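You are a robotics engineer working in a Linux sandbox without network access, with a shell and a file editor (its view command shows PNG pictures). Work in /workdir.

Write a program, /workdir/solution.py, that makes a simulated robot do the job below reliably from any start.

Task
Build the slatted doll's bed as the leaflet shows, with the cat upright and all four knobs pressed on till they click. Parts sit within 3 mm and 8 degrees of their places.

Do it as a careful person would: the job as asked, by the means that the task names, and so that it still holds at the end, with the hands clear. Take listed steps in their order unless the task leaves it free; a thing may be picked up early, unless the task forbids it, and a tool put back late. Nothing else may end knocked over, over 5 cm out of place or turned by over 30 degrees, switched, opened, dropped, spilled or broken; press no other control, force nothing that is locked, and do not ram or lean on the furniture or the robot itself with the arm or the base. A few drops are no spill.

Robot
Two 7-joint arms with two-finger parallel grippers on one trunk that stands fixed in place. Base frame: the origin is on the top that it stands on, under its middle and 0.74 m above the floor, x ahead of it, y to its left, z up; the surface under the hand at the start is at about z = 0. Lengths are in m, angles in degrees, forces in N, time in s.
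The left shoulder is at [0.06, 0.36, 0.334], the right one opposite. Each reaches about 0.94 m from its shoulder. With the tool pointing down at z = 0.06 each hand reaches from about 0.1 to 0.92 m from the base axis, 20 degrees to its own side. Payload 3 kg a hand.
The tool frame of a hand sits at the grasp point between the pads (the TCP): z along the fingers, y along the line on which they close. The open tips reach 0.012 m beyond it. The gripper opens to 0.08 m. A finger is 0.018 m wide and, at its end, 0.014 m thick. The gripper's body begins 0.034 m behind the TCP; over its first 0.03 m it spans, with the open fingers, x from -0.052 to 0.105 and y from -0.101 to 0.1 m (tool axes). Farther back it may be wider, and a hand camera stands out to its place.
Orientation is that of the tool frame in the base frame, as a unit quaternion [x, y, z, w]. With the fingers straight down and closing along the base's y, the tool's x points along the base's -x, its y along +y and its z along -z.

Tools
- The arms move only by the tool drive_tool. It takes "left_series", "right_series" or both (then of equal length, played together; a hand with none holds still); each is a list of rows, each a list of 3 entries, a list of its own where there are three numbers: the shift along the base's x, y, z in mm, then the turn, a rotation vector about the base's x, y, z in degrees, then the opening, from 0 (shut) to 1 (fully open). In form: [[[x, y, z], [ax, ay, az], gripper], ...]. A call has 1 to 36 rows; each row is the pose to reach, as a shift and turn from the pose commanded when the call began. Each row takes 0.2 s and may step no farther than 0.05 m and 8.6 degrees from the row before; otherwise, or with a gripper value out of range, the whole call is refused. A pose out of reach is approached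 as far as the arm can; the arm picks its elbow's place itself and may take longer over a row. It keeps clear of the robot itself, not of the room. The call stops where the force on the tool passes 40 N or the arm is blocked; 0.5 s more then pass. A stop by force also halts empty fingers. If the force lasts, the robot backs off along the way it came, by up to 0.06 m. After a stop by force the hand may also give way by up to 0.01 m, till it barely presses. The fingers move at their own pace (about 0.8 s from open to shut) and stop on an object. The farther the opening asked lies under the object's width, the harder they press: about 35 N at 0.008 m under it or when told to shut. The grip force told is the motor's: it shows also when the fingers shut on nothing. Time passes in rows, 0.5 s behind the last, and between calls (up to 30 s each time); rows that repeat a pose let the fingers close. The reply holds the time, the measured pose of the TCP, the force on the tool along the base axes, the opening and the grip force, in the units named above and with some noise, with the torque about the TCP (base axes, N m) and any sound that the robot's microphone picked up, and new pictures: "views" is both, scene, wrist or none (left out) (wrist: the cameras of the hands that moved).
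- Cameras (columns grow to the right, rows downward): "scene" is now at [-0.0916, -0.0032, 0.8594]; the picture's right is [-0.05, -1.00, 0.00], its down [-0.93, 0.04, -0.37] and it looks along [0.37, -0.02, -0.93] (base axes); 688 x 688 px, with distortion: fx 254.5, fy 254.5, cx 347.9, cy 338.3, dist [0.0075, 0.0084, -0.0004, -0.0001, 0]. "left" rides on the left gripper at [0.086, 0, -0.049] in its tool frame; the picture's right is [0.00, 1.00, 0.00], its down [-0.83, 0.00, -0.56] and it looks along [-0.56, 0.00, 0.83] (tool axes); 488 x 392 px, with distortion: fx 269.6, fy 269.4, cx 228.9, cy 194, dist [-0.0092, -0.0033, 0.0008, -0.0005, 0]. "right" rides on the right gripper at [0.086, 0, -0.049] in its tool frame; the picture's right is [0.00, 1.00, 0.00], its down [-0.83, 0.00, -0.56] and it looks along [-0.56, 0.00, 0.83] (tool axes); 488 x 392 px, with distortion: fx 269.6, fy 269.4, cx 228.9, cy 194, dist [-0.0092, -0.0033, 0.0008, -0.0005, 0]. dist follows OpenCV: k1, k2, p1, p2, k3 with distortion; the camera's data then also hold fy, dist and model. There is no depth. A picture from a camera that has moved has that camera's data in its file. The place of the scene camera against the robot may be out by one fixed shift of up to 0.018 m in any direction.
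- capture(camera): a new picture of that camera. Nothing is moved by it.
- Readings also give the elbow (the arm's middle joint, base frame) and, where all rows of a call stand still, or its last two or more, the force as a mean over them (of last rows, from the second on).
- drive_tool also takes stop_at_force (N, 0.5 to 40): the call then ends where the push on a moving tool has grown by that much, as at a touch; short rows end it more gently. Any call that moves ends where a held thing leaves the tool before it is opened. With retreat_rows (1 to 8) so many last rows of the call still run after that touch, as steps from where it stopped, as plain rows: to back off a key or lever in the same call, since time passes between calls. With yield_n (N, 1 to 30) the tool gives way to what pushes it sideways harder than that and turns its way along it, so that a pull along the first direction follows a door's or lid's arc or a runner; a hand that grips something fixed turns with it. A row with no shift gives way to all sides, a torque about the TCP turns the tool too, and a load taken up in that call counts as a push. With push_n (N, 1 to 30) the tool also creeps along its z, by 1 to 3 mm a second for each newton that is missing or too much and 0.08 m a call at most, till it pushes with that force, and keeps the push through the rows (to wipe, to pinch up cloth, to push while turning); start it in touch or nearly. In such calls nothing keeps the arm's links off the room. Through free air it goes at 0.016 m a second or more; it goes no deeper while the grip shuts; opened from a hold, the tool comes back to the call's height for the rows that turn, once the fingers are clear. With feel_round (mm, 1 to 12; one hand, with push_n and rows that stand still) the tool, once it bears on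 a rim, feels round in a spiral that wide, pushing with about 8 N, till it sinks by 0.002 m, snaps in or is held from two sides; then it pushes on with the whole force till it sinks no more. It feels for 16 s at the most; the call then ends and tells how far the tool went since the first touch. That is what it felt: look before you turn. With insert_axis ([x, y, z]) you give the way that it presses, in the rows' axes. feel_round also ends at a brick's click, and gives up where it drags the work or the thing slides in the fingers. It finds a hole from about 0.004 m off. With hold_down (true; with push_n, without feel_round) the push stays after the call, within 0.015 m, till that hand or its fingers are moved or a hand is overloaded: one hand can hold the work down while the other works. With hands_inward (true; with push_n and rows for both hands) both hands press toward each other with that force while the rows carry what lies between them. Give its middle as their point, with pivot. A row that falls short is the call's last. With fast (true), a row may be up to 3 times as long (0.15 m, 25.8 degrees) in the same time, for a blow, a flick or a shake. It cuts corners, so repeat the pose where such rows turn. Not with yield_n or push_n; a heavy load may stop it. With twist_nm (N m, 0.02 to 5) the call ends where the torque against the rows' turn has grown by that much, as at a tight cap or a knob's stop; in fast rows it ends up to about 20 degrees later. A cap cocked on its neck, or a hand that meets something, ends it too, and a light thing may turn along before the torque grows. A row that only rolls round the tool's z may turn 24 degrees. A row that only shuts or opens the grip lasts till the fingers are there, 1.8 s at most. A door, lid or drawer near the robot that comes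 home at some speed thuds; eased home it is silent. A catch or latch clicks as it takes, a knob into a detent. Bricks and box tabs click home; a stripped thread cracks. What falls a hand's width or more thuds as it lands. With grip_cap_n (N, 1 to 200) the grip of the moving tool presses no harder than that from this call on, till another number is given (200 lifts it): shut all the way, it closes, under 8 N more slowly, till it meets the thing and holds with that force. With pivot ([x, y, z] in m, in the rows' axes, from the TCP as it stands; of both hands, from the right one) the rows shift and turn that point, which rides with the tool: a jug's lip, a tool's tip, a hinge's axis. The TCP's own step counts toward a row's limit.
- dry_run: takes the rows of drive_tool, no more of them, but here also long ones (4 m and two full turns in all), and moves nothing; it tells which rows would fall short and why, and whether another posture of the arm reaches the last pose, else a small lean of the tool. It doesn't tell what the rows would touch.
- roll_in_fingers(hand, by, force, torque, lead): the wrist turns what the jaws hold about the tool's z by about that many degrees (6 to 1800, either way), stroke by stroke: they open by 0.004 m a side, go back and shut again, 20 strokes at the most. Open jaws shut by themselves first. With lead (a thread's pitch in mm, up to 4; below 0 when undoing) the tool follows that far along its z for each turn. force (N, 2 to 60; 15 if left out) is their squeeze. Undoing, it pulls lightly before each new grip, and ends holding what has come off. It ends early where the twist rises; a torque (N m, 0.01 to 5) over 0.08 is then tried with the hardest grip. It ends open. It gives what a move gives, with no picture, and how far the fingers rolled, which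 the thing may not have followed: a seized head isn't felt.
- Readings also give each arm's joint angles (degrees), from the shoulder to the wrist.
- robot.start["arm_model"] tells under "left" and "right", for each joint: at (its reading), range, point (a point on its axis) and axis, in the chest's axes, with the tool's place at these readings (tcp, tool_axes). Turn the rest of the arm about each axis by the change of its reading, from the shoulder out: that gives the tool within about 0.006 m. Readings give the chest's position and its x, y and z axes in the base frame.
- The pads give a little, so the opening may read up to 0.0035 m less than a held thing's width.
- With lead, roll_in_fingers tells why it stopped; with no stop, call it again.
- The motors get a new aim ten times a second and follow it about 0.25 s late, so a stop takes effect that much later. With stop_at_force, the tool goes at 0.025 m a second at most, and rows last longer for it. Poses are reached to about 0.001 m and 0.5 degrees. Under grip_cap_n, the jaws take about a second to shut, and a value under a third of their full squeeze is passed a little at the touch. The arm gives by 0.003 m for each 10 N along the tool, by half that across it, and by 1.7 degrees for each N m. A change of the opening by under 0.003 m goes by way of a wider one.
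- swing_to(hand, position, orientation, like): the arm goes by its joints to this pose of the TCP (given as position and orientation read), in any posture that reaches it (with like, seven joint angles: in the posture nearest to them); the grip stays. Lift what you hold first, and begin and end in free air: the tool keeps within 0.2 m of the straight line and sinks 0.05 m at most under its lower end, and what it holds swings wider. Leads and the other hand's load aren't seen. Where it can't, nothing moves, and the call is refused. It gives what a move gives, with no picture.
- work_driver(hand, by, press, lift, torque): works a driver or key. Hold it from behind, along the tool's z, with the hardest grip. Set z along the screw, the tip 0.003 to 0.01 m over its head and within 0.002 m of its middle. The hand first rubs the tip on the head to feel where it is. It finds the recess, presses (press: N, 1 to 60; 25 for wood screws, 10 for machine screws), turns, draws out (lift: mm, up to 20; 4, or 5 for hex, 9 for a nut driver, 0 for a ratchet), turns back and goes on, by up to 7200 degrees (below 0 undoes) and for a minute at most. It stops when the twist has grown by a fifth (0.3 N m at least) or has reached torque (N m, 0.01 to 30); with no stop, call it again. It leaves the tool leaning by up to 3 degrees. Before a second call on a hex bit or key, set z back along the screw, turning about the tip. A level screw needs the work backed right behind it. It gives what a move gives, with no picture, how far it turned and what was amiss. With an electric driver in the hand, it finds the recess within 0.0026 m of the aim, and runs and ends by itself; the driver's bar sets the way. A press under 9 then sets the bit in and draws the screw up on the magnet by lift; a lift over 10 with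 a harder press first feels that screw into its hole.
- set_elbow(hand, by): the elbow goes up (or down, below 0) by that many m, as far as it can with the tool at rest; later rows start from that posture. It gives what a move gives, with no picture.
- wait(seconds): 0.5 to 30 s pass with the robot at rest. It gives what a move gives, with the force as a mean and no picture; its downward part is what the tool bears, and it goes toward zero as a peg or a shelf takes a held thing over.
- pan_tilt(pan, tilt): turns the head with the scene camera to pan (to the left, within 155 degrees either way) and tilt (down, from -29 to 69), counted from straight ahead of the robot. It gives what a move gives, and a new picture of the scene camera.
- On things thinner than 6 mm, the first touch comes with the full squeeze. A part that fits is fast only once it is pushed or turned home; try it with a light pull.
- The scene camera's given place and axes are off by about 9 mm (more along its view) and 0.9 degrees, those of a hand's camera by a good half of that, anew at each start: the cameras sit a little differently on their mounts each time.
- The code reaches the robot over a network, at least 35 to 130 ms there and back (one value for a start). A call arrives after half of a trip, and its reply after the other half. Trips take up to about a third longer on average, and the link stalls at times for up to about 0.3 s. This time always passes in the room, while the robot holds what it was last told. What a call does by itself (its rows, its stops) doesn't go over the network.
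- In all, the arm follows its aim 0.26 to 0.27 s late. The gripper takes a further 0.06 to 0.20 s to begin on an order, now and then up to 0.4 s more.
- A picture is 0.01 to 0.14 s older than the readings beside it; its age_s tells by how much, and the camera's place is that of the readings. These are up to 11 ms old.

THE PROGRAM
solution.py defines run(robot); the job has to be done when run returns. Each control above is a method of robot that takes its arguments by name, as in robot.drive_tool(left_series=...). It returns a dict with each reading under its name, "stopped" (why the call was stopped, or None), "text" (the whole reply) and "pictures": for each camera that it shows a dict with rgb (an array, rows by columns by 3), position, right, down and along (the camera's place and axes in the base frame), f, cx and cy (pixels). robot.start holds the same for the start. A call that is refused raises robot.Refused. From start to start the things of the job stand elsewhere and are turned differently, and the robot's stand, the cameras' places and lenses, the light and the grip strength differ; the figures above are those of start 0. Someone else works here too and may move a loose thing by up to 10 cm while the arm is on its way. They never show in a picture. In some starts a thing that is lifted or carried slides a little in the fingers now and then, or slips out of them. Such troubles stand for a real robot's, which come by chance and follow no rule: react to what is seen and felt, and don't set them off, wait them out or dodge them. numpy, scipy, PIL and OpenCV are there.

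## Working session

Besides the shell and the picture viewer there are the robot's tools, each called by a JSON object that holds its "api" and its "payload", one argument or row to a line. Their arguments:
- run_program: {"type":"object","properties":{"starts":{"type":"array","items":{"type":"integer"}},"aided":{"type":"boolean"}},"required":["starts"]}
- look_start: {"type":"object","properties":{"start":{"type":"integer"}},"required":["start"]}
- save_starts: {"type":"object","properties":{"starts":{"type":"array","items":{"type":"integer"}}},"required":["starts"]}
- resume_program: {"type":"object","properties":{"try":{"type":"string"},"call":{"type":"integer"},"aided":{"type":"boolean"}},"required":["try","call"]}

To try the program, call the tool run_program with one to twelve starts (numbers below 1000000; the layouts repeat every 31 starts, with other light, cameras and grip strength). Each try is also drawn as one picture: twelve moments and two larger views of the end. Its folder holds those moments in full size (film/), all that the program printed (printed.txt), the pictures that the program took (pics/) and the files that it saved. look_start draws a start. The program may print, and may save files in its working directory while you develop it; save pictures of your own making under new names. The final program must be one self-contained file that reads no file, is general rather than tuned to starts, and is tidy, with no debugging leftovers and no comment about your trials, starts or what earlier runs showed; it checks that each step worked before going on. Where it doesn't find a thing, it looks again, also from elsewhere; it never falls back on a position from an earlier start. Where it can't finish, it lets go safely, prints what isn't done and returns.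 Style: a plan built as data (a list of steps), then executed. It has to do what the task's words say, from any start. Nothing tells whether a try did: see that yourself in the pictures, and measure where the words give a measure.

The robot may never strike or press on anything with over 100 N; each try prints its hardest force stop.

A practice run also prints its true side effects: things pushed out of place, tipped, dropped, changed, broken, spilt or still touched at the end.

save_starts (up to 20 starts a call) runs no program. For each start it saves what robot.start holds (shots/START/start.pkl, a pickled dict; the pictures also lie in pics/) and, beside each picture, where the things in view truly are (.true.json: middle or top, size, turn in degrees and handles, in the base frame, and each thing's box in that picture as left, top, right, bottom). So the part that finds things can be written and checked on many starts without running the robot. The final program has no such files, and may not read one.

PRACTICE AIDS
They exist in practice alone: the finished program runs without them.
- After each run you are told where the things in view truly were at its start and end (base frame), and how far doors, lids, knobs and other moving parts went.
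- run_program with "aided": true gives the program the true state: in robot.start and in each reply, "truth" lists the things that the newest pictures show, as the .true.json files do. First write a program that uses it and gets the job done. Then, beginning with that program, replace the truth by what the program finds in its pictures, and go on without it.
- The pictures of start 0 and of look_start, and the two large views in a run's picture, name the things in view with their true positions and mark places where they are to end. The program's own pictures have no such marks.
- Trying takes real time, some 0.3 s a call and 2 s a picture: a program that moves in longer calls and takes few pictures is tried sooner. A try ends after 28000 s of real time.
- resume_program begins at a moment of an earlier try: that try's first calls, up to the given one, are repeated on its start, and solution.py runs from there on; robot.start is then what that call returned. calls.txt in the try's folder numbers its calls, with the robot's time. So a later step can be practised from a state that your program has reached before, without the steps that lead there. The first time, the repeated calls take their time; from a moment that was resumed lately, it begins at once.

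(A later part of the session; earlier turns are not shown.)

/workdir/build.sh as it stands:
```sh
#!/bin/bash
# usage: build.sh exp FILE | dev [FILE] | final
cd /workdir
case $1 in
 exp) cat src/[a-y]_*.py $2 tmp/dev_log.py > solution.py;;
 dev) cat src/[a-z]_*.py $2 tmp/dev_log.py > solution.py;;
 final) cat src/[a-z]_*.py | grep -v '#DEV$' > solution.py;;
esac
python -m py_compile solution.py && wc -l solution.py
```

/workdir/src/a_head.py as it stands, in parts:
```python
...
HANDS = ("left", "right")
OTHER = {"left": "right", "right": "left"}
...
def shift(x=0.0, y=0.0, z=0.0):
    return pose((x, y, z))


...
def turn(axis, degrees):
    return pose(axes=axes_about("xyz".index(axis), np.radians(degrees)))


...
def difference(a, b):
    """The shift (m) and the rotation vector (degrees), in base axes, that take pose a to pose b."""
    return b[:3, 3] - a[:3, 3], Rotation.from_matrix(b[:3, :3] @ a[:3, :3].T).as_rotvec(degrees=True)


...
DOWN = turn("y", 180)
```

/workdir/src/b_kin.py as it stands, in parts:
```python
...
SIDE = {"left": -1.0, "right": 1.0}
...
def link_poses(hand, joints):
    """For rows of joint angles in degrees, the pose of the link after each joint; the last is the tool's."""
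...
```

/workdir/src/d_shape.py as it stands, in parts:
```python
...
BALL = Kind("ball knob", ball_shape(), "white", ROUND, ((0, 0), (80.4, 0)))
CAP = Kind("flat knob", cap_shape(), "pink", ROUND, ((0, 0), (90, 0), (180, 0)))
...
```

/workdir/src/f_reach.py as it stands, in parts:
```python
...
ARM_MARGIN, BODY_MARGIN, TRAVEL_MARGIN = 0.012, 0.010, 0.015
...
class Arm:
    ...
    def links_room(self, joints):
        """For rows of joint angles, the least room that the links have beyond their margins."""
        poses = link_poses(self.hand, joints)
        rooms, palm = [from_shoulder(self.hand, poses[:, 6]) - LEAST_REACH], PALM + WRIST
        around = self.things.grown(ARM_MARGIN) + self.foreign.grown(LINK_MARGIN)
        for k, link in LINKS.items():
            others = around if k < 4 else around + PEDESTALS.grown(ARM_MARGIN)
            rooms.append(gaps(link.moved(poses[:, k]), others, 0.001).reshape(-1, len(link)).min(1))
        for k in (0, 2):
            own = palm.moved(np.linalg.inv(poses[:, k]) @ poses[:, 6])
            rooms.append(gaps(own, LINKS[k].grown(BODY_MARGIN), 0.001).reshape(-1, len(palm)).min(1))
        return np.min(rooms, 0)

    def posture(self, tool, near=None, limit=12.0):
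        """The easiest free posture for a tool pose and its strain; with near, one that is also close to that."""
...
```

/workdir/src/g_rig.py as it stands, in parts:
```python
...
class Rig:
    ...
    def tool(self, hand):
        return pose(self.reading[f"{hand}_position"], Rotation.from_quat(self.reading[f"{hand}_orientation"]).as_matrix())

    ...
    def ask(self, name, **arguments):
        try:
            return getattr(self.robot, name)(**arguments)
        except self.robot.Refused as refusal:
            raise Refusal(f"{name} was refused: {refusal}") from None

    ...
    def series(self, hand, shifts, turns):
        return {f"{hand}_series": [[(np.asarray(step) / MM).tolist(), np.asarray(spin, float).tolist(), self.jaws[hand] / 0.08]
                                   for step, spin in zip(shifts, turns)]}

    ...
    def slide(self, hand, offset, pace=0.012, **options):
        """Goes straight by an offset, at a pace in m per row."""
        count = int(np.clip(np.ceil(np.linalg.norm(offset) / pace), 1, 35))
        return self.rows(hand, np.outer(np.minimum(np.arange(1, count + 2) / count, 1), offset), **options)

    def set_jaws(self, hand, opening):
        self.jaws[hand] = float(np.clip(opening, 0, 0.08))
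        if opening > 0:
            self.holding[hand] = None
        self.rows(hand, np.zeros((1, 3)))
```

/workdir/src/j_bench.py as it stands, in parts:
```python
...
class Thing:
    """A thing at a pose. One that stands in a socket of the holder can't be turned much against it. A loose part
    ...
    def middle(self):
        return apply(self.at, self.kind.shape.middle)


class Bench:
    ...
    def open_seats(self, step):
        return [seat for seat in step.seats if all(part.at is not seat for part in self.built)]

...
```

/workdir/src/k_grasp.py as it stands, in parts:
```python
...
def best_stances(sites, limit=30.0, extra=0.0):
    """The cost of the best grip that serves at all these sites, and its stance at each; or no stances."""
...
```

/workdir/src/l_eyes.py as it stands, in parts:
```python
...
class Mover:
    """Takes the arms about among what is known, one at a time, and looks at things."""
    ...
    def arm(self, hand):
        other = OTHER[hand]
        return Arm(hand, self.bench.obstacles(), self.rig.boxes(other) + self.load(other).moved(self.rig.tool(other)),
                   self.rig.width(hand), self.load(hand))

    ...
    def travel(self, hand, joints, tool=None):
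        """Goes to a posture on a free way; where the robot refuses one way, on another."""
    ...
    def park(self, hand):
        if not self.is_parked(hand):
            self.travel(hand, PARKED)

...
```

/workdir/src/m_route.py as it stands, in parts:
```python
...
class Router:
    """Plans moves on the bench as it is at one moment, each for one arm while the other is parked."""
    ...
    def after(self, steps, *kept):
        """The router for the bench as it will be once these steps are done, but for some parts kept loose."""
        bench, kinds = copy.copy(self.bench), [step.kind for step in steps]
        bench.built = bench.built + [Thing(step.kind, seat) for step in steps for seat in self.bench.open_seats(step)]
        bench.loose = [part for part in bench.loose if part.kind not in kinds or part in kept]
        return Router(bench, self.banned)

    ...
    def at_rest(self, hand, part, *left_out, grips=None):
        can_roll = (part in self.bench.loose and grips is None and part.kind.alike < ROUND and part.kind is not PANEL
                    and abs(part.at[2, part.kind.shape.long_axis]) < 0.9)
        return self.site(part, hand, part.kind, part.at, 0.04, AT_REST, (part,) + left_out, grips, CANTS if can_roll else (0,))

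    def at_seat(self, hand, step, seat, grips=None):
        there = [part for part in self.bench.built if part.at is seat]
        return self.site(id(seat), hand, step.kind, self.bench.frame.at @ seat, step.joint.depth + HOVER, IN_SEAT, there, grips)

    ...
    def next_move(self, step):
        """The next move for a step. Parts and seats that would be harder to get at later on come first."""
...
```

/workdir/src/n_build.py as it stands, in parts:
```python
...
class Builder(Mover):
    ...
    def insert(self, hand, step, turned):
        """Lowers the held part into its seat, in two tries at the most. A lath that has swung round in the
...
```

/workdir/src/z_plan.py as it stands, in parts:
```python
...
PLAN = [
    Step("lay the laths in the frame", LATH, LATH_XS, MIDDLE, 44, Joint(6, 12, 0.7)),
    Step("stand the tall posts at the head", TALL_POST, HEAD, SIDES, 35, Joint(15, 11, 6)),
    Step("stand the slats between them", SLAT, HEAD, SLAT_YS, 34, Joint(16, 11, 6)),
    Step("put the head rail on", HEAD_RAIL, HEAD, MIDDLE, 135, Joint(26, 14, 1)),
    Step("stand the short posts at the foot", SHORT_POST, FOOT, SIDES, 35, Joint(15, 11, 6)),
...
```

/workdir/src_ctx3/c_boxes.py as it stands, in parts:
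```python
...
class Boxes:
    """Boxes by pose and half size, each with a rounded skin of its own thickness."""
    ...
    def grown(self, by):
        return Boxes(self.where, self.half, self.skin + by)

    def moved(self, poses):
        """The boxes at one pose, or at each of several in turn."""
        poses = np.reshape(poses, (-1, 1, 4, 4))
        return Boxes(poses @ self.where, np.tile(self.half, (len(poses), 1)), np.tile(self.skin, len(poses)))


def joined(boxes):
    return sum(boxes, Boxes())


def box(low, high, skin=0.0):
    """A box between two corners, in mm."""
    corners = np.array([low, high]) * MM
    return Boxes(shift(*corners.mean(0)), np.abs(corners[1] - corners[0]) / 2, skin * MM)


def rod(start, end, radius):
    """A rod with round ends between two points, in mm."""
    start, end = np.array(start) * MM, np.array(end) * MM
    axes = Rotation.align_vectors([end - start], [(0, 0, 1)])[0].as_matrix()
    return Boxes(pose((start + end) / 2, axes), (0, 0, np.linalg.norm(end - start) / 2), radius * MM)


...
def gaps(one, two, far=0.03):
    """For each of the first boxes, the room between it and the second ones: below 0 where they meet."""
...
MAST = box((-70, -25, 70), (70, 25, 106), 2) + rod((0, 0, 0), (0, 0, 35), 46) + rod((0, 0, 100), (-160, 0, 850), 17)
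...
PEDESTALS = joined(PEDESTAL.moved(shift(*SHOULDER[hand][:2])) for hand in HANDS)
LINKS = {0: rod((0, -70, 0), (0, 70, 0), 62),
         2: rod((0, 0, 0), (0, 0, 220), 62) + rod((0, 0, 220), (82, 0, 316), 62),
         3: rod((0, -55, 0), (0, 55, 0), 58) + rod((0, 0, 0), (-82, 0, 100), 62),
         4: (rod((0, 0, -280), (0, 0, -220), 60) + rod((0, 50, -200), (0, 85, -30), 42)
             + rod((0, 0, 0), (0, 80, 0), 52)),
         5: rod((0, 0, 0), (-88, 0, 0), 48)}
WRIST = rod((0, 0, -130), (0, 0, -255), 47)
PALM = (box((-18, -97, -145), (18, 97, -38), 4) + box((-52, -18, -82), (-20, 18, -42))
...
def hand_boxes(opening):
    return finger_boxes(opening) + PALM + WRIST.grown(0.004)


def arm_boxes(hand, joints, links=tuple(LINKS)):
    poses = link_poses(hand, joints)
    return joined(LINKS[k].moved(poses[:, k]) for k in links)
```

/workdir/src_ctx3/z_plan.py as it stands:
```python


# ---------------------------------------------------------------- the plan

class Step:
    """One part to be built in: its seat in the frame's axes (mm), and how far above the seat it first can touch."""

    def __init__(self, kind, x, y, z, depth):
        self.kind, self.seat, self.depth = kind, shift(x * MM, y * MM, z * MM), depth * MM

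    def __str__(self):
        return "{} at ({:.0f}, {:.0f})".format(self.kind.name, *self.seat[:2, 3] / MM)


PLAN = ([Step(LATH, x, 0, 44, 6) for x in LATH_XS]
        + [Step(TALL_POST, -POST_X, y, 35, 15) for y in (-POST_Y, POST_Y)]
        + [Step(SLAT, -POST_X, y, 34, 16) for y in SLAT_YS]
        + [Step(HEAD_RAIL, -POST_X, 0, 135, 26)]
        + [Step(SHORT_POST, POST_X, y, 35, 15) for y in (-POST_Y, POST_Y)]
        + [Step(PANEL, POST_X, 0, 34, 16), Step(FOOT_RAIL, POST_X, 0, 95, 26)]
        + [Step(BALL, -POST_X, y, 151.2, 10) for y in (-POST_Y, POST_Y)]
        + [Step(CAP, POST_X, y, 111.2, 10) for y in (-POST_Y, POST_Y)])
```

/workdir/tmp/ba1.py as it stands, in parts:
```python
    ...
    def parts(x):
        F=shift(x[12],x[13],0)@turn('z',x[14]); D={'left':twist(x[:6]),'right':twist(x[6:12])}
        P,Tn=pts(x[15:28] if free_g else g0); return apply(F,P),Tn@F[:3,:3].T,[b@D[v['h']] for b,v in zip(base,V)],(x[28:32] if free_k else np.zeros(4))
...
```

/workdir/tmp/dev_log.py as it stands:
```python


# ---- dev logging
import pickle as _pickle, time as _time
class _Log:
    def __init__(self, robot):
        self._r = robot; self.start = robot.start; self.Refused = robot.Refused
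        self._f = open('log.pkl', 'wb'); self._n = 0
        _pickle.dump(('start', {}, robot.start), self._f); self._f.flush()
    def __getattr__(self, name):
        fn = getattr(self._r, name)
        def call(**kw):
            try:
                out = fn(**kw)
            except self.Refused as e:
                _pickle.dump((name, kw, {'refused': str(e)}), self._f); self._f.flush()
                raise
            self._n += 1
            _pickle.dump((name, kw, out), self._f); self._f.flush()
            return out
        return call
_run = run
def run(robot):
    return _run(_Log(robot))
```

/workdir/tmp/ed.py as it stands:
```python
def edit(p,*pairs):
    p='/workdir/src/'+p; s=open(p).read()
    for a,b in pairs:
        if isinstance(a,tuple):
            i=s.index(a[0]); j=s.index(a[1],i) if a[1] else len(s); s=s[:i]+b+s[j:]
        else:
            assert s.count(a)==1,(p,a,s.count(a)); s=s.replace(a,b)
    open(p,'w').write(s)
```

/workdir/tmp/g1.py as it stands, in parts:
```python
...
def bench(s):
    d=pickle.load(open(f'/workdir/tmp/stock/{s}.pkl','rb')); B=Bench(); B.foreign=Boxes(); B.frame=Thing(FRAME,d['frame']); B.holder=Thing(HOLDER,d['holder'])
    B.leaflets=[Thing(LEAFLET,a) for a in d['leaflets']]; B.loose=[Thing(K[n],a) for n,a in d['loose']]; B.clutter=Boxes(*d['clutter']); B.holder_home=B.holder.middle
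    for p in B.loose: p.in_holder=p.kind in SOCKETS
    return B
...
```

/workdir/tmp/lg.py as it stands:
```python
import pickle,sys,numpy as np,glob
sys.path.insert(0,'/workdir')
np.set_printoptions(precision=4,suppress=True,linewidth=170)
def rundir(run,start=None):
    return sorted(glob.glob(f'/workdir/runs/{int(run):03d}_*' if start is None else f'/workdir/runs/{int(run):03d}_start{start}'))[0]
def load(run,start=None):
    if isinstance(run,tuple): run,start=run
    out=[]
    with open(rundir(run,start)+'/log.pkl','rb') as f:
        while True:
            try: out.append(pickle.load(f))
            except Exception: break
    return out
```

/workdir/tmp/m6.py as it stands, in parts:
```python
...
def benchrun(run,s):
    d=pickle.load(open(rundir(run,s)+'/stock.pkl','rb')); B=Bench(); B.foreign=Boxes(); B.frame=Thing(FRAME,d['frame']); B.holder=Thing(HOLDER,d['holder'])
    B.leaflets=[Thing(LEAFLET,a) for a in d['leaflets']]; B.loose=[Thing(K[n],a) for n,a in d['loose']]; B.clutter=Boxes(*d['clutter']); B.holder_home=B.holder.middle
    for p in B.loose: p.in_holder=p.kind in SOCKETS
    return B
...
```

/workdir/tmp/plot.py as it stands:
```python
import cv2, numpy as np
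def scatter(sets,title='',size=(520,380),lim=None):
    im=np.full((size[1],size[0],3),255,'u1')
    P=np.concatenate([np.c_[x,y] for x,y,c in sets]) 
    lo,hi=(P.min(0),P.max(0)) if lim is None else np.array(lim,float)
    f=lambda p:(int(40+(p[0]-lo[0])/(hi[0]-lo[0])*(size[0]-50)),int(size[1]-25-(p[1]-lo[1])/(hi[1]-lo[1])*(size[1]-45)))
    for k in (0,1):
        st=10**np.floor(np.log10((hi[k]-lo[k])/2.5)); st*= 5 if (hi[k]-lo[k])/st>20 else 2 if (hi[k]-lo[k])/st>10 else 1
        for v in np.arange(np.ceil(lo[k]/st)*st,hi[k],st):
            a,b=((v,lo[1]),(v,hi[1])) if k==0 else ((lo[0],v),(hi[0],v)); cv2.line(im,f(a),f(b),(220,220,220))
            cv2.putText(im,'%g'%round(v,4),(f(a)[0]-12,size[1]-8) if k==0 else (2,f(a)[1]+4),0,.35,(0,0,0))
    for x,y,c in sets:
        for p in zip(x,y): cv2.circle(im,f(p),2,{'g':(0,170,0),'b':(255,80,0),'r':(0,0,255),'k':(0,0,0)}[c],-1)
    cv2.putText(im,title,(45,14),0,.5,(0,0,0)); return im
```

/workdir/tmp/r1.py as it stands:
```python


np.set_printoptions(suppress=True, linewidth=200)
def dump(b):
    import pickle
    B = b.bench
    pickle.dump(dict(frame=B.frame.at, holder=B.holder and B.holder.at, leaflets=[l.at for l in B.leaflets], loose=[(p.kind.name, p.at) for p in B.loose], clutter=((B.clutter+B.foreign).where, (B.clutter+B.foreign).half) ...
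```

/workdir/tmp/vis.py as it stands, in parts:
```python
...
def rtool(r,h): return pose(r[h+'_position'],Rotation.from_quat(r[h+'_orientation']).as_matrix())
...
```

View /workdir/tmp/a.png

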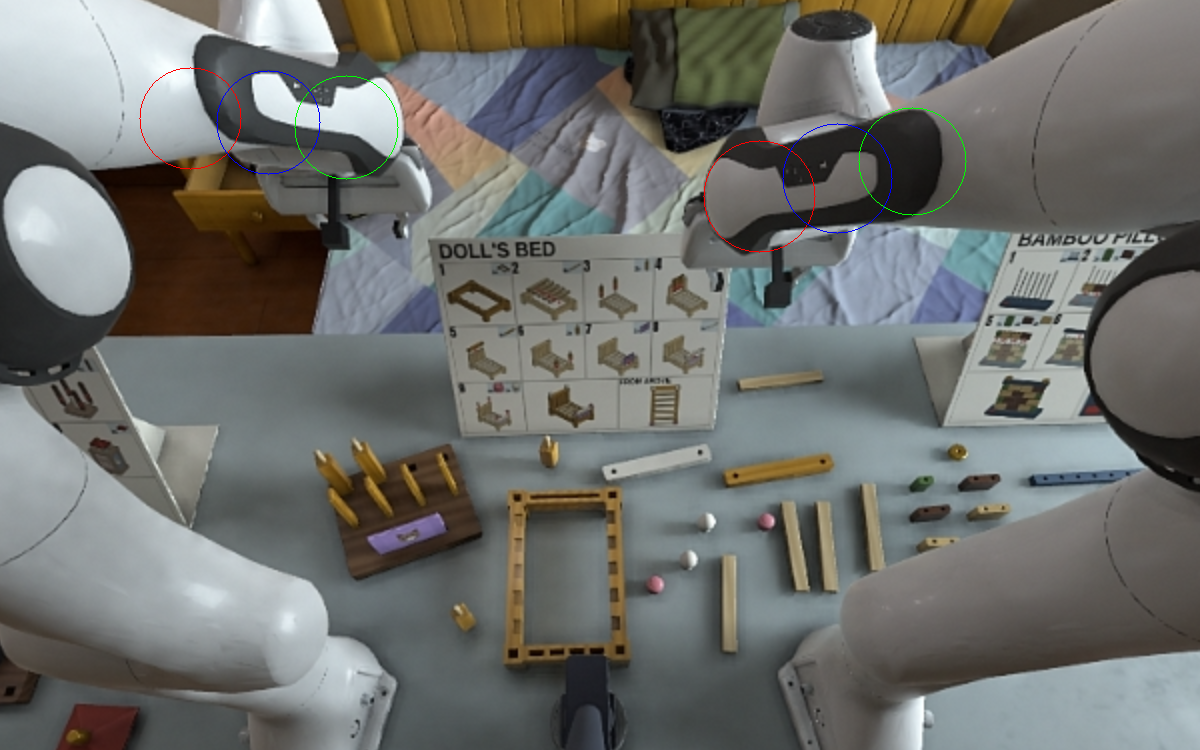

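```bash
cd /workdir && python - <<'E'
import sys
sys.path.insert(0,'tmp')
from ed import edit
edit('c_boxes.py',('''LINKS = {0: rod((0, -70, 0), (0, 70, 0), 62),
         2: rod((0, 0, 0), (0, 0, 220), 62) + rod((0, 0, 220), (82, 0, 316), 62),
         3: rod((0, -55, 0), (0, 55, 0), 58) + rod((0, 0, 0), (-82, 0, 100), 62),
         4: (rod((0, 0, -280), (0, 0, -220), 60) + rod((0, 50, -200), (0, 85, -30), 42)
             + rod((0, 0, 0), (0, 80, 0), 52)),
         5: rod((0, 0, 0), (-88, 0, 0), 48)}
''','''LINKS = {hand: {0: rod((0, -70, 0), (0, 70, 0), 62),
                2: rod((0, 0, 0), (0, 0, 220), 62) + rod((0, 0, 220), (82, 0, 316), 62),
                3: rod((0, -55, 0), (0, 55, 0), 58) + rod((0, 0, 0), (-82, 0, 100), 62),
                4: (rod((0, 0, -280), (0, 0, -220), 60) + rod((0, 50 * side, -200), (0, 85 * side, -30), 42)
                    + rod((0, 0, 0), (0, 84 * side, 0), 53)),
                5: rod((0, 0, 0), (-88, 0, 0), 48)} for hand, side in SIDE.items()}
'''),('''def arm_boxes(hand, joints, links=tuple(LINKS)):
    poses = link_poses(hand, joints)
    return joined(LINKS[k].moved(poses[:, k]) for k in links)''','''def arm_boxes(hand, joints):
    poses = link_poses(hand, joints)
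    return joined(link.moved(poses[:, k]) for k, link in LINKS[hand].items())'''))
edit('f_reach.py',("for k, link in LINKS.items():","for k, link in LINKS[self.hand].items():"),("LINKS[k].grown(BODY_MARGIN)","LINKS[self.hand][k].grown(BODY_MARGIN)"))
E
grep -n "LINKS\|arm_boxes" src/*.py tmp/*.py | cut -c1-140; cat tmp/g1.py | head -30; cd tmp; cat > p4.py <<'E'
from m6 import *
B=benchrun(30,30); B.frame.at=shift(.319,.077)@turn('z',-90)
print([(p.kind.name,p.middle.round(3)) for p in B.loose if p.kind in (BALL,CAP)])
R=Router(B,{h:[] for h in HANDS}).after(PLAN[:7]); st=PLAN[7]
for built in (0,1):
  for p in R.bench.parts(BALL):
    print(p.middle,[round(best_stances([R.at_rest(h,p)],60)[0],1) for h in HANDS])
  for s in R.bench.open_seats(st): print(s[:2,3],[round(best_stances([R.at_seat(h,st,s)],60)[0],1) for h in HANDS])
  m=R.next_move(st); print(m and (m.cost,m.part.middle,m.seat is not None))
  R.bench.built.append(Thing(BALL,st.seats[0])); R=Router(R.bench,R.banned)
E
python p4.py
```

```text
src/c_boxes.py:108:LINKS = {hand: {0: rod((0, -70, 0), (0, 70, 0), 62),
src/c_boxes.py:131:def arm_boxes(hand, joints):
src/c_boxes.py:133:    return joined(link.moved(poses[:, k]) for k, link in LINKS[hand].items())
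src/f_reach.py:18:    return arm_boxes(hand, PARKED) + hand_boxes(0.08).moved(tool_pose(hand, PARKED))
src/f_reach.py:39:        for k, link in LINKS[self.hand].items():
src/f_reach.py:44:            rooms.append(gaps(own, LINKS[self.hand][k].grown(BODY_MARGIN), 0.001).reshape(-1, len(palm)).min(1))
src/g_rig.py:35:        return arm_boxes(hand, self.joints(hand)) + hand_boxes(self.width(hand)).moved(self.tool(hand))
tmp/c4.py:20:            bl=joined(SHAPES[k2].boxes.moved(A2) for j,(k2,A2) in enumerate(parts) if j!=i)+v.arm_boxes
tmp/k6.py:15:        if h!=v.name: q=np.array(r[h+'_joint angles']); B=B+arm_boxes(h,q)+hand_boxes(r[h+'_grip_width']).moved(tool_pose(h,q))
tmp/k6.py:16:    B=B+v.arm_boxes
tmp/k6.py:20:q=np.array(r['right_joint angles']); Q=np.tile(q,(40,1)); t=time.time(); A=arm_boxes('right',Q)+hand_boxes(0.03).moved(link_pos
tmp/k8.py:6:    o=OTHER[h]; arm=Arm(h,things,arm_boxes(o,PARKED)+hand_boxes(.08).moved(tool_pose(o,PARKED)))
tmp/o2.py:12:    oth={'plate':ped[:2],'col':ped[2:],'l0':LINKS[0].moved(P[0]),'l2':LINKS[2].moved(P[2])} if s<2 else {'foot':MAST[1:2],'bloc
tmp/o3.py:9:    ol0=LINKS[0].moved(Po[0]); orest=LINKS[2].moved(Po[2])+LINKS[3].moved(Po[3])+LINKS[4].moved(Po[4])
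tmp/o3.py:17:          l_ped=np.minimum(g(LINKS[5],ped+oped,P[:,5]),g(LINKS[4],ped+oped,P[:,4])),l_ol0=np.minimum(g(LINKS[5],ol0,P[:,5]),g(L
tmp/o3.py:18:          l_orest=np.minimum(g(LINKS[5],orest,P[:,5]),g(LINKS[4],orest,P[:,4])),l_mast=np.min([g(LINKS[k],MAST,P[:,k]) for k in
tmp/vis.py:20:            body=MAST+PEDESTALS+arm_boxes(o,q)+hand_boxes(last[o+'_grip_width']).moved(rtool(last,o))+finger_boxes(last[h+'_gr
import sys,glob,pickle,time
exec(''.join(open(f).read() for f in sorted(glob.glob('/workdir/src/[a-z]_*.py'))))
np.set_printoptions(precision=1,suppress=True,linewidth=170)
K={k.name:k for k in KIT}
def bench(s):
    d=pickle.load(open(f'/workdir/tmp/stock/{s}.pkl','rb')); B=Bench(); B.foreign=Boxes(); B.frame=Thing(FRAME,d['frame']); B.holder=Thing(HOLDER,d['holder'])
    B.leaflets=[Thing(LEAFLET,a) for a in d['leaflets']]; B.loose=[Thing(K[n],a) for n,a in d['loose']]; B.clutter=Boxes(*d['clutter']); B.holder_home=B.holder.middle
    for p in B.loose: p.in_holder=p.kind in SOCKETS
    return B
def lean(st): return round(np.degrees(np.arccos(np.clip(-st.tool[2,2],-1,1))))
def router(s): return Router(bench(s),{h:[] for h in HANDS})
[('flat knob', array([0.444, 0.17 , 0.009])), ('flat knob', array([0.448, 0.222, 0.009])), ('ball knob', array([0.055, 0.237, 0.017])), ('ball knob', array([ 0.629, -0.132,  0.017]))]
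[0.0553 0.237  0.017 ] [inf, inf]
[ 0.6287 -0.1325  0.017 ] [3.3, 0.4]
[-0.117 -0.072] [1.5, 0.4]
[-0.117  0.072] [0.0, 0.0]
(0.8014462504242258, array([ 0.6287, -0.1325,  0.017 ]), True)
[0.0553 0.237  0.017 ] [inf, inf]
[ 0.6287 -0.1325  0.017 ] [3.3, 0.4]
[-0.117  0.072] [0.0, 0.0]
(0.7897824844603628, array([ 0.6287, -0.1325,  0.017 ]), True)
```

View /workdir/runs/030_start30/film.png

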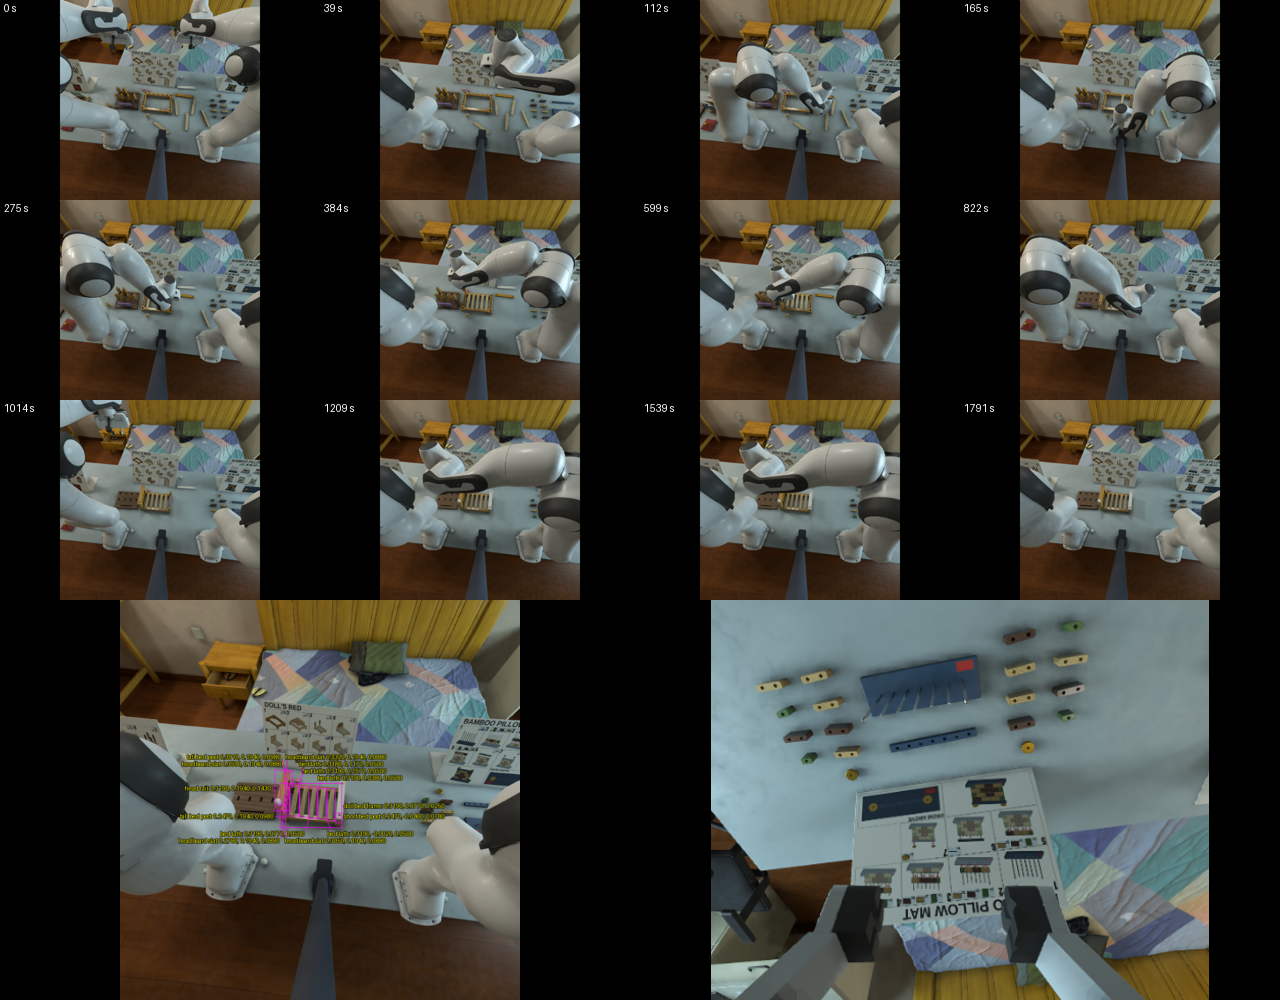

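```bash
cd /workdir && grep 'ball' runs/029_start30/log.txt | cut -c1-300 | head -5; cd tmp; cat o3.py | head -40; cat > p5.py <<'E'
from k1 import *
import glob,os
rows=[]
for d in sorted(glob.glob('/workdir/runs/0[23]*_start*')):
    run=int(os.path.basename(d)[:3]); s=int(d.split('start')[1])
    if run<25: continue
    for i,(n,kw,r) in enumerate(load(run,s)):
        if 'left_position' not in r or n=='capture': continue
        h=kw.get('hand') or ('left' if 'left_series' in kw else 'right')
        T=rtool(r,h)
        if T[2,3]>.2: continue
        g=gaps(hand_boxes(r[h+'_grip_width']).moved(T),PEDESTALS,.1)
        if g.min()<.042: rows.append((round(g.min()*1e3,1),round(g[:6].min()*1e3),round(g[6:].min()*1e3),run,s,i,n,h,T[:3,3].round(3).tolist(),(r['stopped'] or '')[20:70]))
for r in sorted(rows)[:25]: print(r)
E
time python p5.py
```

```text
ball knob [-117.  -72.] r 785 c0.8 seen 0.55 p0.66 s1.0 [0.5 0.5] seen 0.66 p0.69 s1.0 [0.3 0.4] w-2.4  | frame 0.93 [-0.3  0.1] 0.03 > [ 0.5 -0.  10.3] feel 7 [-0.4  2.7  1.7] press 8 [0.3 3.6 1.7] press 14 [1.  4.7 1.6] press 20 [2.5 5.8 1.6] 
 ! Misplaced('a ball knob has not clicked on') 839.4 [0.243 0.185 0.208]
  gone ball knob 0.27 [0.241 0.18  0.168]
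  fallen ball knob [0.] 
  fallen ball knob [0.12 0.  ] (array([0.431, 0.259, 0.012]), array([-0.99,  0.  ,  0.17]))
from vis import *
import pickle,re,collections
D=[]
for s in range(3):
    out,q,qo=pickle.load(open(rundir(24,s)+'/oracle.pkl','rb')); h=out[0][0]; o=OTHER[h]
    cls=np.array([0 if 'every row' in t else 1 if 'another posture of the arm reaches' in t else 2 for _,_,t in out])
    Po=link_poses(o,PARKED)[0]; F=[]
    oped=PEDESTAL.moved(shift(*SHOULDER[o][:2])); ped=PEDESTAL.moved(shift(*SHOULDER[h][:2]))
    ol0=LINKS[0].moved(Po[0]); orest=LINKS[2].moved(Po[2])+LINKS[3].moved(Po[3])+LINKS[4].moved(Po[4])
    for _,T,text in out:
        rows=postures(h,T,4.0); c=strain(rows); rows=rows[np.argsort(c)[:40:2]]; c=strain(rows); P=link_poses(h,rows); n=len(rows)
        if n==0: F.append(None); continue
        g=lambda A,B,Ps: gaps(A.moved(Ps),B,.15).reshape(len(Ps),-1).min(1)
        H=hand_boxes(.04); one=np.ones(n)
        w=T[:3,3]-.207*T[:3,2]
        f=dict(c=c,hand_ped=g(H,ped+oped,T[None])*one,hand_ol0=g(H,ol0,T[None])*one,hand_orest=g(H,orest,T[None])*one,hand_mast=g(H,MAST,T[None])*one,
          l_ped=np.minimum(g(LINKS[5],ped+oped,P[:,5]),g(LINKS[4],ped+oped,P[:,4])),l_ol0=np.minimum(g(LINKS[5],ol0,P[:,5]),g(LINKS[4],ol0,P[:,4])),
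          l_orest=np.minimum(g(LINKS[5],orest,P[:,5]),g(LINKS[4],orest,P[:,4])),l_mast=np.min([g(LINKS[k],MAST,P[:,k]) for k in (2,3,4,5)],0),
          own=np.linalg.norm(w-SHOULDER[h])*one,other=np.linalg.norm(w-SHOULDER[o])*one,q4=-rows[:,3]/1000,q3=-np.abs(rows[:,2])/1000)
        F.append(f)
    D.append((cls,F))
pickle.dump(D,open('o3.pkl','wb'))
(np.float64(34.5), 93, 35, 30, 3112, 293, 'swing_to', 'right', [-0.007, 0.156, 0.055], '')
(np.float64(34.6), 35, 44, 29, 6208, 376, 'drive_tool', 'left', [0.141, 0.485, 0.047], '')
(np.float64(34.8), 38, 35, 29, 3112, 63, 'drive_tool', 'left', [0.014, 0.2, 0.018], '')
(np.float64(34.8), 42, 35, 29, 3112, 64, 'drive_tool', 'left', [0.014, 0.2, 0.018], '')
(np.float64(35.0), 55, 35, 29, 3112, 66, 'drive_tool', 'left', [0.014, 0.2, 0.055], '')
(np.float64(35.1), 51, 35, 29, 3112, 62, 'swing_to', 'left', [0.014, 0.2, 0.056], '')
(np.float64(35.3), 82, 35, 29, 3112, 67, 'swing_to', 'left', [0.013, 0.199, 0.116], '')
(np.float64(36.6), 75, 37, 30, 6224, 57, 'drive_tool', 'left', [0.157, -0.177, 0.018], '')
(np.float64(36.6), 82, 37, 30, 6224, 58, 'drive_tool', 'left', [0.157, -0.177, 0.018], '')
(np.float64(36.6), 99, 37, 30, 6219, 424, 'drive_tool', 'right', [0.246, 0.285, 0.104], '')
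(np.float64(36.6), 99, 37, 30, 6219, 425, 'drive_tool', 'right', [0.246, 0.285, 0.112], '')
(np.float64(36.7), 99, 37, 30, 6219, 423, 'drive_tool', 'right', [0.246, 0.285, 0.104], '')
(np.float64(36.8), 89, 37, 30, 3109, 400, 'drive_tool', 'right', [0.207, 0.254, 0.088], '')
(np.float64(37.0), 100, 37, 29, 6219, 448, 'drive_tool', 'right', [0.246, 0.288, 0.073], '')
(np.float64(37.1), 84, 37, 30, 3109, 399, 'drive_tool', 'right', [0.208, 0.253, 0.071], '')
(np.float64(37.2), 91, 37, 30, 3109, 402, 'drive_tool', 'right', [0.207, 0.253, 0.112], '')
(np.float64(37.2), 99, 37, 30, 6219, 422, 'swing_to', 'right', [0.246, 0.284, 0.112], '')
(np.float64(37.6), 38, 44, 29, 6208, 377, 'drive_tool', 'left', [0.141, 0.485, 0.047], '')
(np.float64(37.7), 100, 38, 30, 6216, 211, 'drive_tool', 'left', [0.275, -0.365, 0.056], '')
(np.float64(37.8), 77, 38, 30, 3109, 398, 'drive_tool', 'right', [0.208, 0.253, 0.071], '')
(np.float64(37.8), 100, 38, 30, 6205, 265, 'drive_tool', 'left', [0.275, -0.372, 0.056], '')
(np.float64(37.9), 100, 38, 29, 6219, 451, 'drive_tool', 'right', [0.247, 0.287, 0.111], '')
(np.float64(38.0), 85, 38, 30, 3109, 397, 'swing_to', 'right', [0.207, 0.253, 0.112], '')
(np.float64(38.1), 38, 47, 30, 15, 378, 'drive_tool', 'right', [0.186, 0.282, 0.059], '')
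(np.float64(38.2), 38, 43, 29, 21, 74, 'drive_tool', 'right', [0.095, 0.202, 0.015], '')
real	0m8.477s
user	0m2.612s
sys	0m2.221s
```

```bash
cd /workdir && ls tmp/*.py | tr '\n' ' '; cat tmp/o1.py; cat tmp/ed.py; cat > tmp/p6.py <<'E'
from g1 import *
# where do parts stand relative to the pedestals and the mast, over all layouts
import os
for s in range(31):
    try: B=bench(s)
    except Exception:
        from m6 import benchrun
        B=benchrun(29,s)
    out=[(p.kind.name,p.middle[:2].round(3).tolist(),round(float(gaps(Boxes(shift(*p.middle),(0,0,0)),PEDESTALS+MAST,.2)[0])*1e3)) for p in B.loose]
    out=[o for o in out if o[2]<62]
    if out: print(s,out)
E
cd tmp; python p6.py
```

```text
tmp/ba0.py tmp/ba1.py tmp/ba2.py tmp/ba3.py tmp/c1.py tmp/c2.py tmp/c3.py tmp/c4.py tmp/c5.py tmp/d1.py tmp/d2.py tmp/d3.py tmp/dev_log.py tmp/dims.py tmp/dims2.py tmp/e1.py tmp/e2.py tmp/e3.py tmp/e4.py tmp/e5.py tmp/e6.py tmp/e7.py tmp/e8.py tmp/e9.py tmp/ed.py tmp/exp_base.py tmp/f1.py tmp/f2.py tmp/f3.py tmp/f4.py tmp/f5.py tmp/f6.py tmp/g1.py tmp/g2.py tmp/g3.py tmp/g4.py tmp/g5.py tmp/g6.py tmp/g7.py tmp/h1.py tmp/k1.py tmp/k2.py tmp/k3.py tmp/k4.py tmp/k5.py tmp/k6.py tmp/k7.py tmp/k8.py tmp/lg.py tmp/ls.py tmp/ls2.py tmp/m1.py tmp/m2.py tmp/m3.py tmp/m4.py tmp/m5.py tmp/m6.py tmp/m7.py tmp/mont.py tmp/n1.py tmp/n2.py tmp/n3.py tmp/o1.py tmp/o2.py tmp/o3.py tmp/o4.py tmp/ortho.py tmp/p1.py tmp/p2.py tmp/p3.py tmp/p4.py tmp/p5.py tmp/plot.py tmp/r1.py tmp/r2.py tmp/s1.py tmp/tl.py tmp/v1.py tmp/vis.py tmp/x1.py tmp/x2.py tmp/x3.py from vis import *
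import pickle,re,collections
from plot import *
ims=[]
for s in range(3):
    out,q,qo=pickle.load(open(rundir(24,s)+'/oracle.pkl','rb')); h=out[0][0]
    arm=Arm(h,Boxes(),parked_boxes(OTHER[h]),0.04)
    C=collections.Counter(); rows=[]
    for _,T,text in out:
        cls=0 if 'every row' in text else 1 if 'another posture of the arm reaches' in text else 2
        why=re.search(r'row 1: ([^;]*)',text); 
        j,c=arm.posture(T,limit=40); mine=j is not None and arm.hand_room(T)[1][0]>0.008
        C[cls,why and why.group(1)[:40],mine]+=1
        w=T[:3,3]-0.207*T[:3,2]; rows.append((cls,mine,*w,*T[:3,3],c))
    print(s,h); [print('  ',k,v) for k,v in sorted(C.items(),key=str)]
    R=np.array(rows,float); sh=SHOULDER['left'] if s<2 else np.zeros(3)
    X,Y=(np.hypot(R[:,2]-sh[0],R[:,3]-sh[1]),R[:,4]) if s<2 else (R[:,3],R[:,2])
    for m in (1,0): ims.append(scatter([(X[(R[:,0]==c)&(R[:,1]==m)],Y[(R[:,0]==c)&(R[:,1]==m)],col) for c,col in enumerate('gbr')],f'{s} {h} mine={m}',lim=((X.min(),Y.min()),(X.max(),Y.max()))))
sheet(ims,2)
def edit(p,*pairs):
    p='/workdir/src/'+p; s=open(p).read()
    for a,b in pairs:
        if isinstance(a,tuple):
            i=s.index(a[0]); j=s.index(a[1],i) if a[1] else len(s); s=s[:i]+b+s[j:]
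        else:
            assert s.count(a)==1,(p,a,s.count(a)); s=s.replace(a,b)
    open(p,'w').write(s)
1 [('head rail', [0.144, -0.47], 53), ('lath', [0.13, -0.249], 42)]
3 [('short post', [0.148, 0.468], 56)]
6 [('lath', [0.05, -0.213], 52), ('short post', [0.122, -0.006], 57)]
9 [('lath', [0.125, -0.234], 48)]
10 [('flat knob', [0.135, 0.244], 49)]
12 [('lath', [0.017, 0.204], 61)]
14 [('short post', [0.102, -0.003], 40)]
17 [('lath', [0.15, -0.244], 61)]
21 [('lath', [0.079, 0.22], 45)]
22 [('short post', [0.082, -0.074], 56)]
25 [('lath', [0.111, -0.228], 44)]
27 [('ball knob', [0.181, 0.426], 59)]
30 [('lath', [0.107, 0.012], 61), ('ball knob', [0.055, 0.237], 28)]
```

```bash
cd /workdir && cat > tmp/x4.py <<'E'
import pickle
def run(robot):
    m=Mover(robot); rig=m.rig
    for hand in HANDS: rig.slide(hand,(0,0,max(.001,.37-rig.tool(hand)[2,3])),.04)
    m.bench.foreign=box((-400,-2000,0),(1200,2000,130))+box((500,-2000,0),(1200,2000,290))
    out=[]; rnd=np.random.default_rng(0)
    for hand in ('right','left'):
        m.park(OTHER[hand]); rig.set_jaws(hand,.034)
        for flip in (0,180):
            mk=lambda p,az,lean: shift(*p)@turn('z',az)@turn('y',-lean)@DOWN@turn('z',flip)
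            T=mk((.1,.17,.2),80,40); j=m.arm(hand).posture(T,limit=25)[0]
            if j is None: print(hand,flip,'no posture'); continue
            try: m.travel(hand,j,T)
            except Trouble as e: print(hand,flip,e); continue
            n=0
            while n<70:
                T=mk((rnd.uniform(.04,.09),rnd.uniform(.215,.262),rnd.uniform(.016,.028)),rnd.uniform(50,120),rnd.uniform(20,62))
                g=gaps(hand_boxes(.034).moved(T),PEDESTALS,.1)
                if g[6:].min()<.038 or g[:6].min()<0: continue
                a,b=difference(rig.tool(hand),T)
                t=rig.ask('dry_run',**rig.series(hand,[a],[b]))['text']; n+=1
                out.append((hand,flip,T,g,t))
    pickle.dump(out,open('oracle.pkl','wb'))
E
./build.sh exp tmp/x4.py
```

```text
2480 solution.py
```

{"api": "run_program", "payload": {
  "starts": [30]
}}

```text
start 30: the program ran to its end; ended at 57 s after 296 calls; force stops 0; side effects: none; picture: runs/031_start30/film.png
truly, at the start (base frame, m): doll bed frame middle [0.315, 0.07, 0.025], turned -90.0 degrees; bed lath middle [0.298, -0.101, 0.006], turned -82.0 degrees; bed lath middle [0.106, 0.012, 0.006], turned 151.0 degrees; bed lath middle [0.178, -0.193, 0.006], turned -94.0 degrees; bed lath middle [0.313, -0.252, 0.006], turned -101.0 degrees; bed lath middle [0.224, -0.352, 0.006], turned -71.0 degrees; headboard slat middle [0.315, 0.419, 0.06], turned -87.0 degrees; headboard slat middle [0.318, 0.367, 0.06], turned -87.0 degrees; headboard slat middle [0.32, 0.315, 0.06], turned -87.0 degrees; headboard slat middle [0.323, 0.263, 0.06], turned -87.0 degrees; footboard panel middle [0.257, 0.341, 0.04], turned -87.0 degrees; tall bed post middle [0.377, 0.422, 0.069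], turned -87.0 degrees; tall bed post middle [0.38, 0.37, 0.069], turned -87.0 degrees; head rail middle [0.421, -0.176, 0.008], turned -3.0 degrees; short bed post middle [0.186, 0.133, 0.043], turned 107.0 degrees; short bed post middle [0.243, 0.489, 0.043], turned 48.0 degrees
truly, at the end (base frame, m): doll bed frame middle [0.315, 0.07, 0.025], turned -90.0 degrees; bed lath middle [0.298, -0.101, 0.006], turned -82.0 degrees; bed lath middle [0.106, 0.012, 0.006], turned 151.0 degrees; bed lath middle [0.178, -0.193, 0.006], turned -94.0 degrees; bed lath middle [0.313, -0.252, 0.006], turned -101.0 degrees; bed lath middle [0.224, -0.352, 0.006], turned -71.0 degrees; headboard slat middle [0.315, 0.419, 0.06], turned -87.0 degrees; headboard slat middle [0.318, 0.367, 0.06], turned -87.0 degrees; headboard slat middle [0.32, 0.315, 0.06], turned -87.0 degrees; headboard slat middle [0.323, 0.263, 0.06], turned -87.0 degrees; footboard panel middle [0.257, 0.341, 0.04], turned -87.0 degrees; tall bed post middle [0.377, 0.422, 0.069], turned -87.0 degrees; tall bed post middle [0.38, 0.37, 0.069], turned -87.0 degrees; head rail middle [0.421, -0.176, 0.008], turned -3.0 degrees; foot rail middle [0.516, -0.194, 0.008], turned 3.0 degrees; ball knob middle [0.629, -0.132, 0.017], turned 82.0 degrees
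```

```bash
cd /workdir && ./build.sh dev tmp/r1.py; cd tmp; cat > p7.py <<'E'
from vis import *
import collections,re
out=pickle.load(open(rundir(31,30)+'/oracle.pkl','rb'))
for key in sorted({o[:2] for o in out}):
    O=sorted([o for o in out if o[:2]==key],key=lambda o:o[3][:6].min())
    print(key,' '.join('%d%s'%(round(o[3][:6].min()*1e3),'+' if 'every row' in o[4] else 'p' if 'another posture of the arm reaches' in o[4] else '-') for o in O))
print(collections.Counter(re.sub(r'[\d.]+','#',o[4])[:200] for o in out).most_common(4))
E
python p7.py
```

```text
2504 solution.py
('left', 0) 1+ 1+ 2- 3p 3- 3+ 3+ 4+ 5- 6+ 7- 7+ 8+ 9+ 9+ 9+ 9- 10+ 10+ 10+ 10+ 11- 11+ 12+ 12+ 13+ 13+ 14+ 14+ 14+ 15+ 16+ 16+ 17+ 17+ 18+ 18+ 19+ 19- 19+ 20+ 21+ 21+ 21+ 21+ 21+ 22- 23+ 23+ 23+ 23+ 23p 25- 25p 25p 26+ 26+ 26+ 27+ 27p 28+ 28+ 30p 31+ 31+ 32+ 33p 33+ 35+ 36+
('left', 180) 7+ 8+ 8+ 9- 11p 11- 12- 12+ 12+ 15- 16+ 18+ 18- 18- 19+ 19+ 19- 19- 19+ 20- 20- 20+ 20+ 21+ 21- 21- 21+ 21- 22- 22- 22+ 22+ 22+ 22- 23+ 23- 23- 23+ 24+ 24- 24+ 24+ 24- 25+ 25- 25+ 26- 26+ 26- 26+ 26+ 26- 27- 27- 28+ 29+ 29+ 30+ 30+ 31- 31+ 31+ 31+ 31+ 32+ 33+ 33- 34+ 34+ 34+
('right', 0) 2p 3p 4- 5p 5p 5p 5p 6p 7p 8p 9- 9p 9p 9p 10p 10p 10+ 10- 11- 11p 11p 12p 12p 14p 14p 14p 15p 15+ 15p 15p 16p 16p 16- 16- 17- 18p 18+ 19+ 19p 20p 20- 21p 21p 22p 22+ 22- 22- 24p 24p 24- 24p 25p 25- 26p 26- 27p 27- 28p 28p 28- 29p 30p 30p 30p 30p 30+ 30+ 31+ 35p 36+
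('right', 180) 9p 9- 10p 12- 13- 14- 14- 14p 15- 15- 17p 17- 17- 18- 19p 19- 19- 19p 20- 20p 20- 21- 21- 21- 21- 21p 21- 21- 22- 22- 22p 22- 22p 22p 22- 22p 22- 23p 23p 23- 23- 23- 24- 24- 25p 25p 25p 26p 26p 26p 26- 26- 26p 27p 27p 27p 28- 28p 28p 28- 28- 28p 29- 29- 31p 31p 33- 34p 35p 36-
[('every row is in reach', 104), ("right hand would fall short: row # (row #: the arm would meet the robot's body; short by # m and # degrees; another posture of the arm reaches the last pose)", 46), ('right hand would fall short: row # (row #: joint # at its end (# is at the shoulder); short by # m and # degrees; another posture of the arm reaches the last pose)', 31), ("left hand would fall short: row # (row #: the arm would meet the robot's body; short by # m and # degrees; no clear posture reaches the last pose from here; it does with the tool turned by [#, #, #] d", 27)]
```

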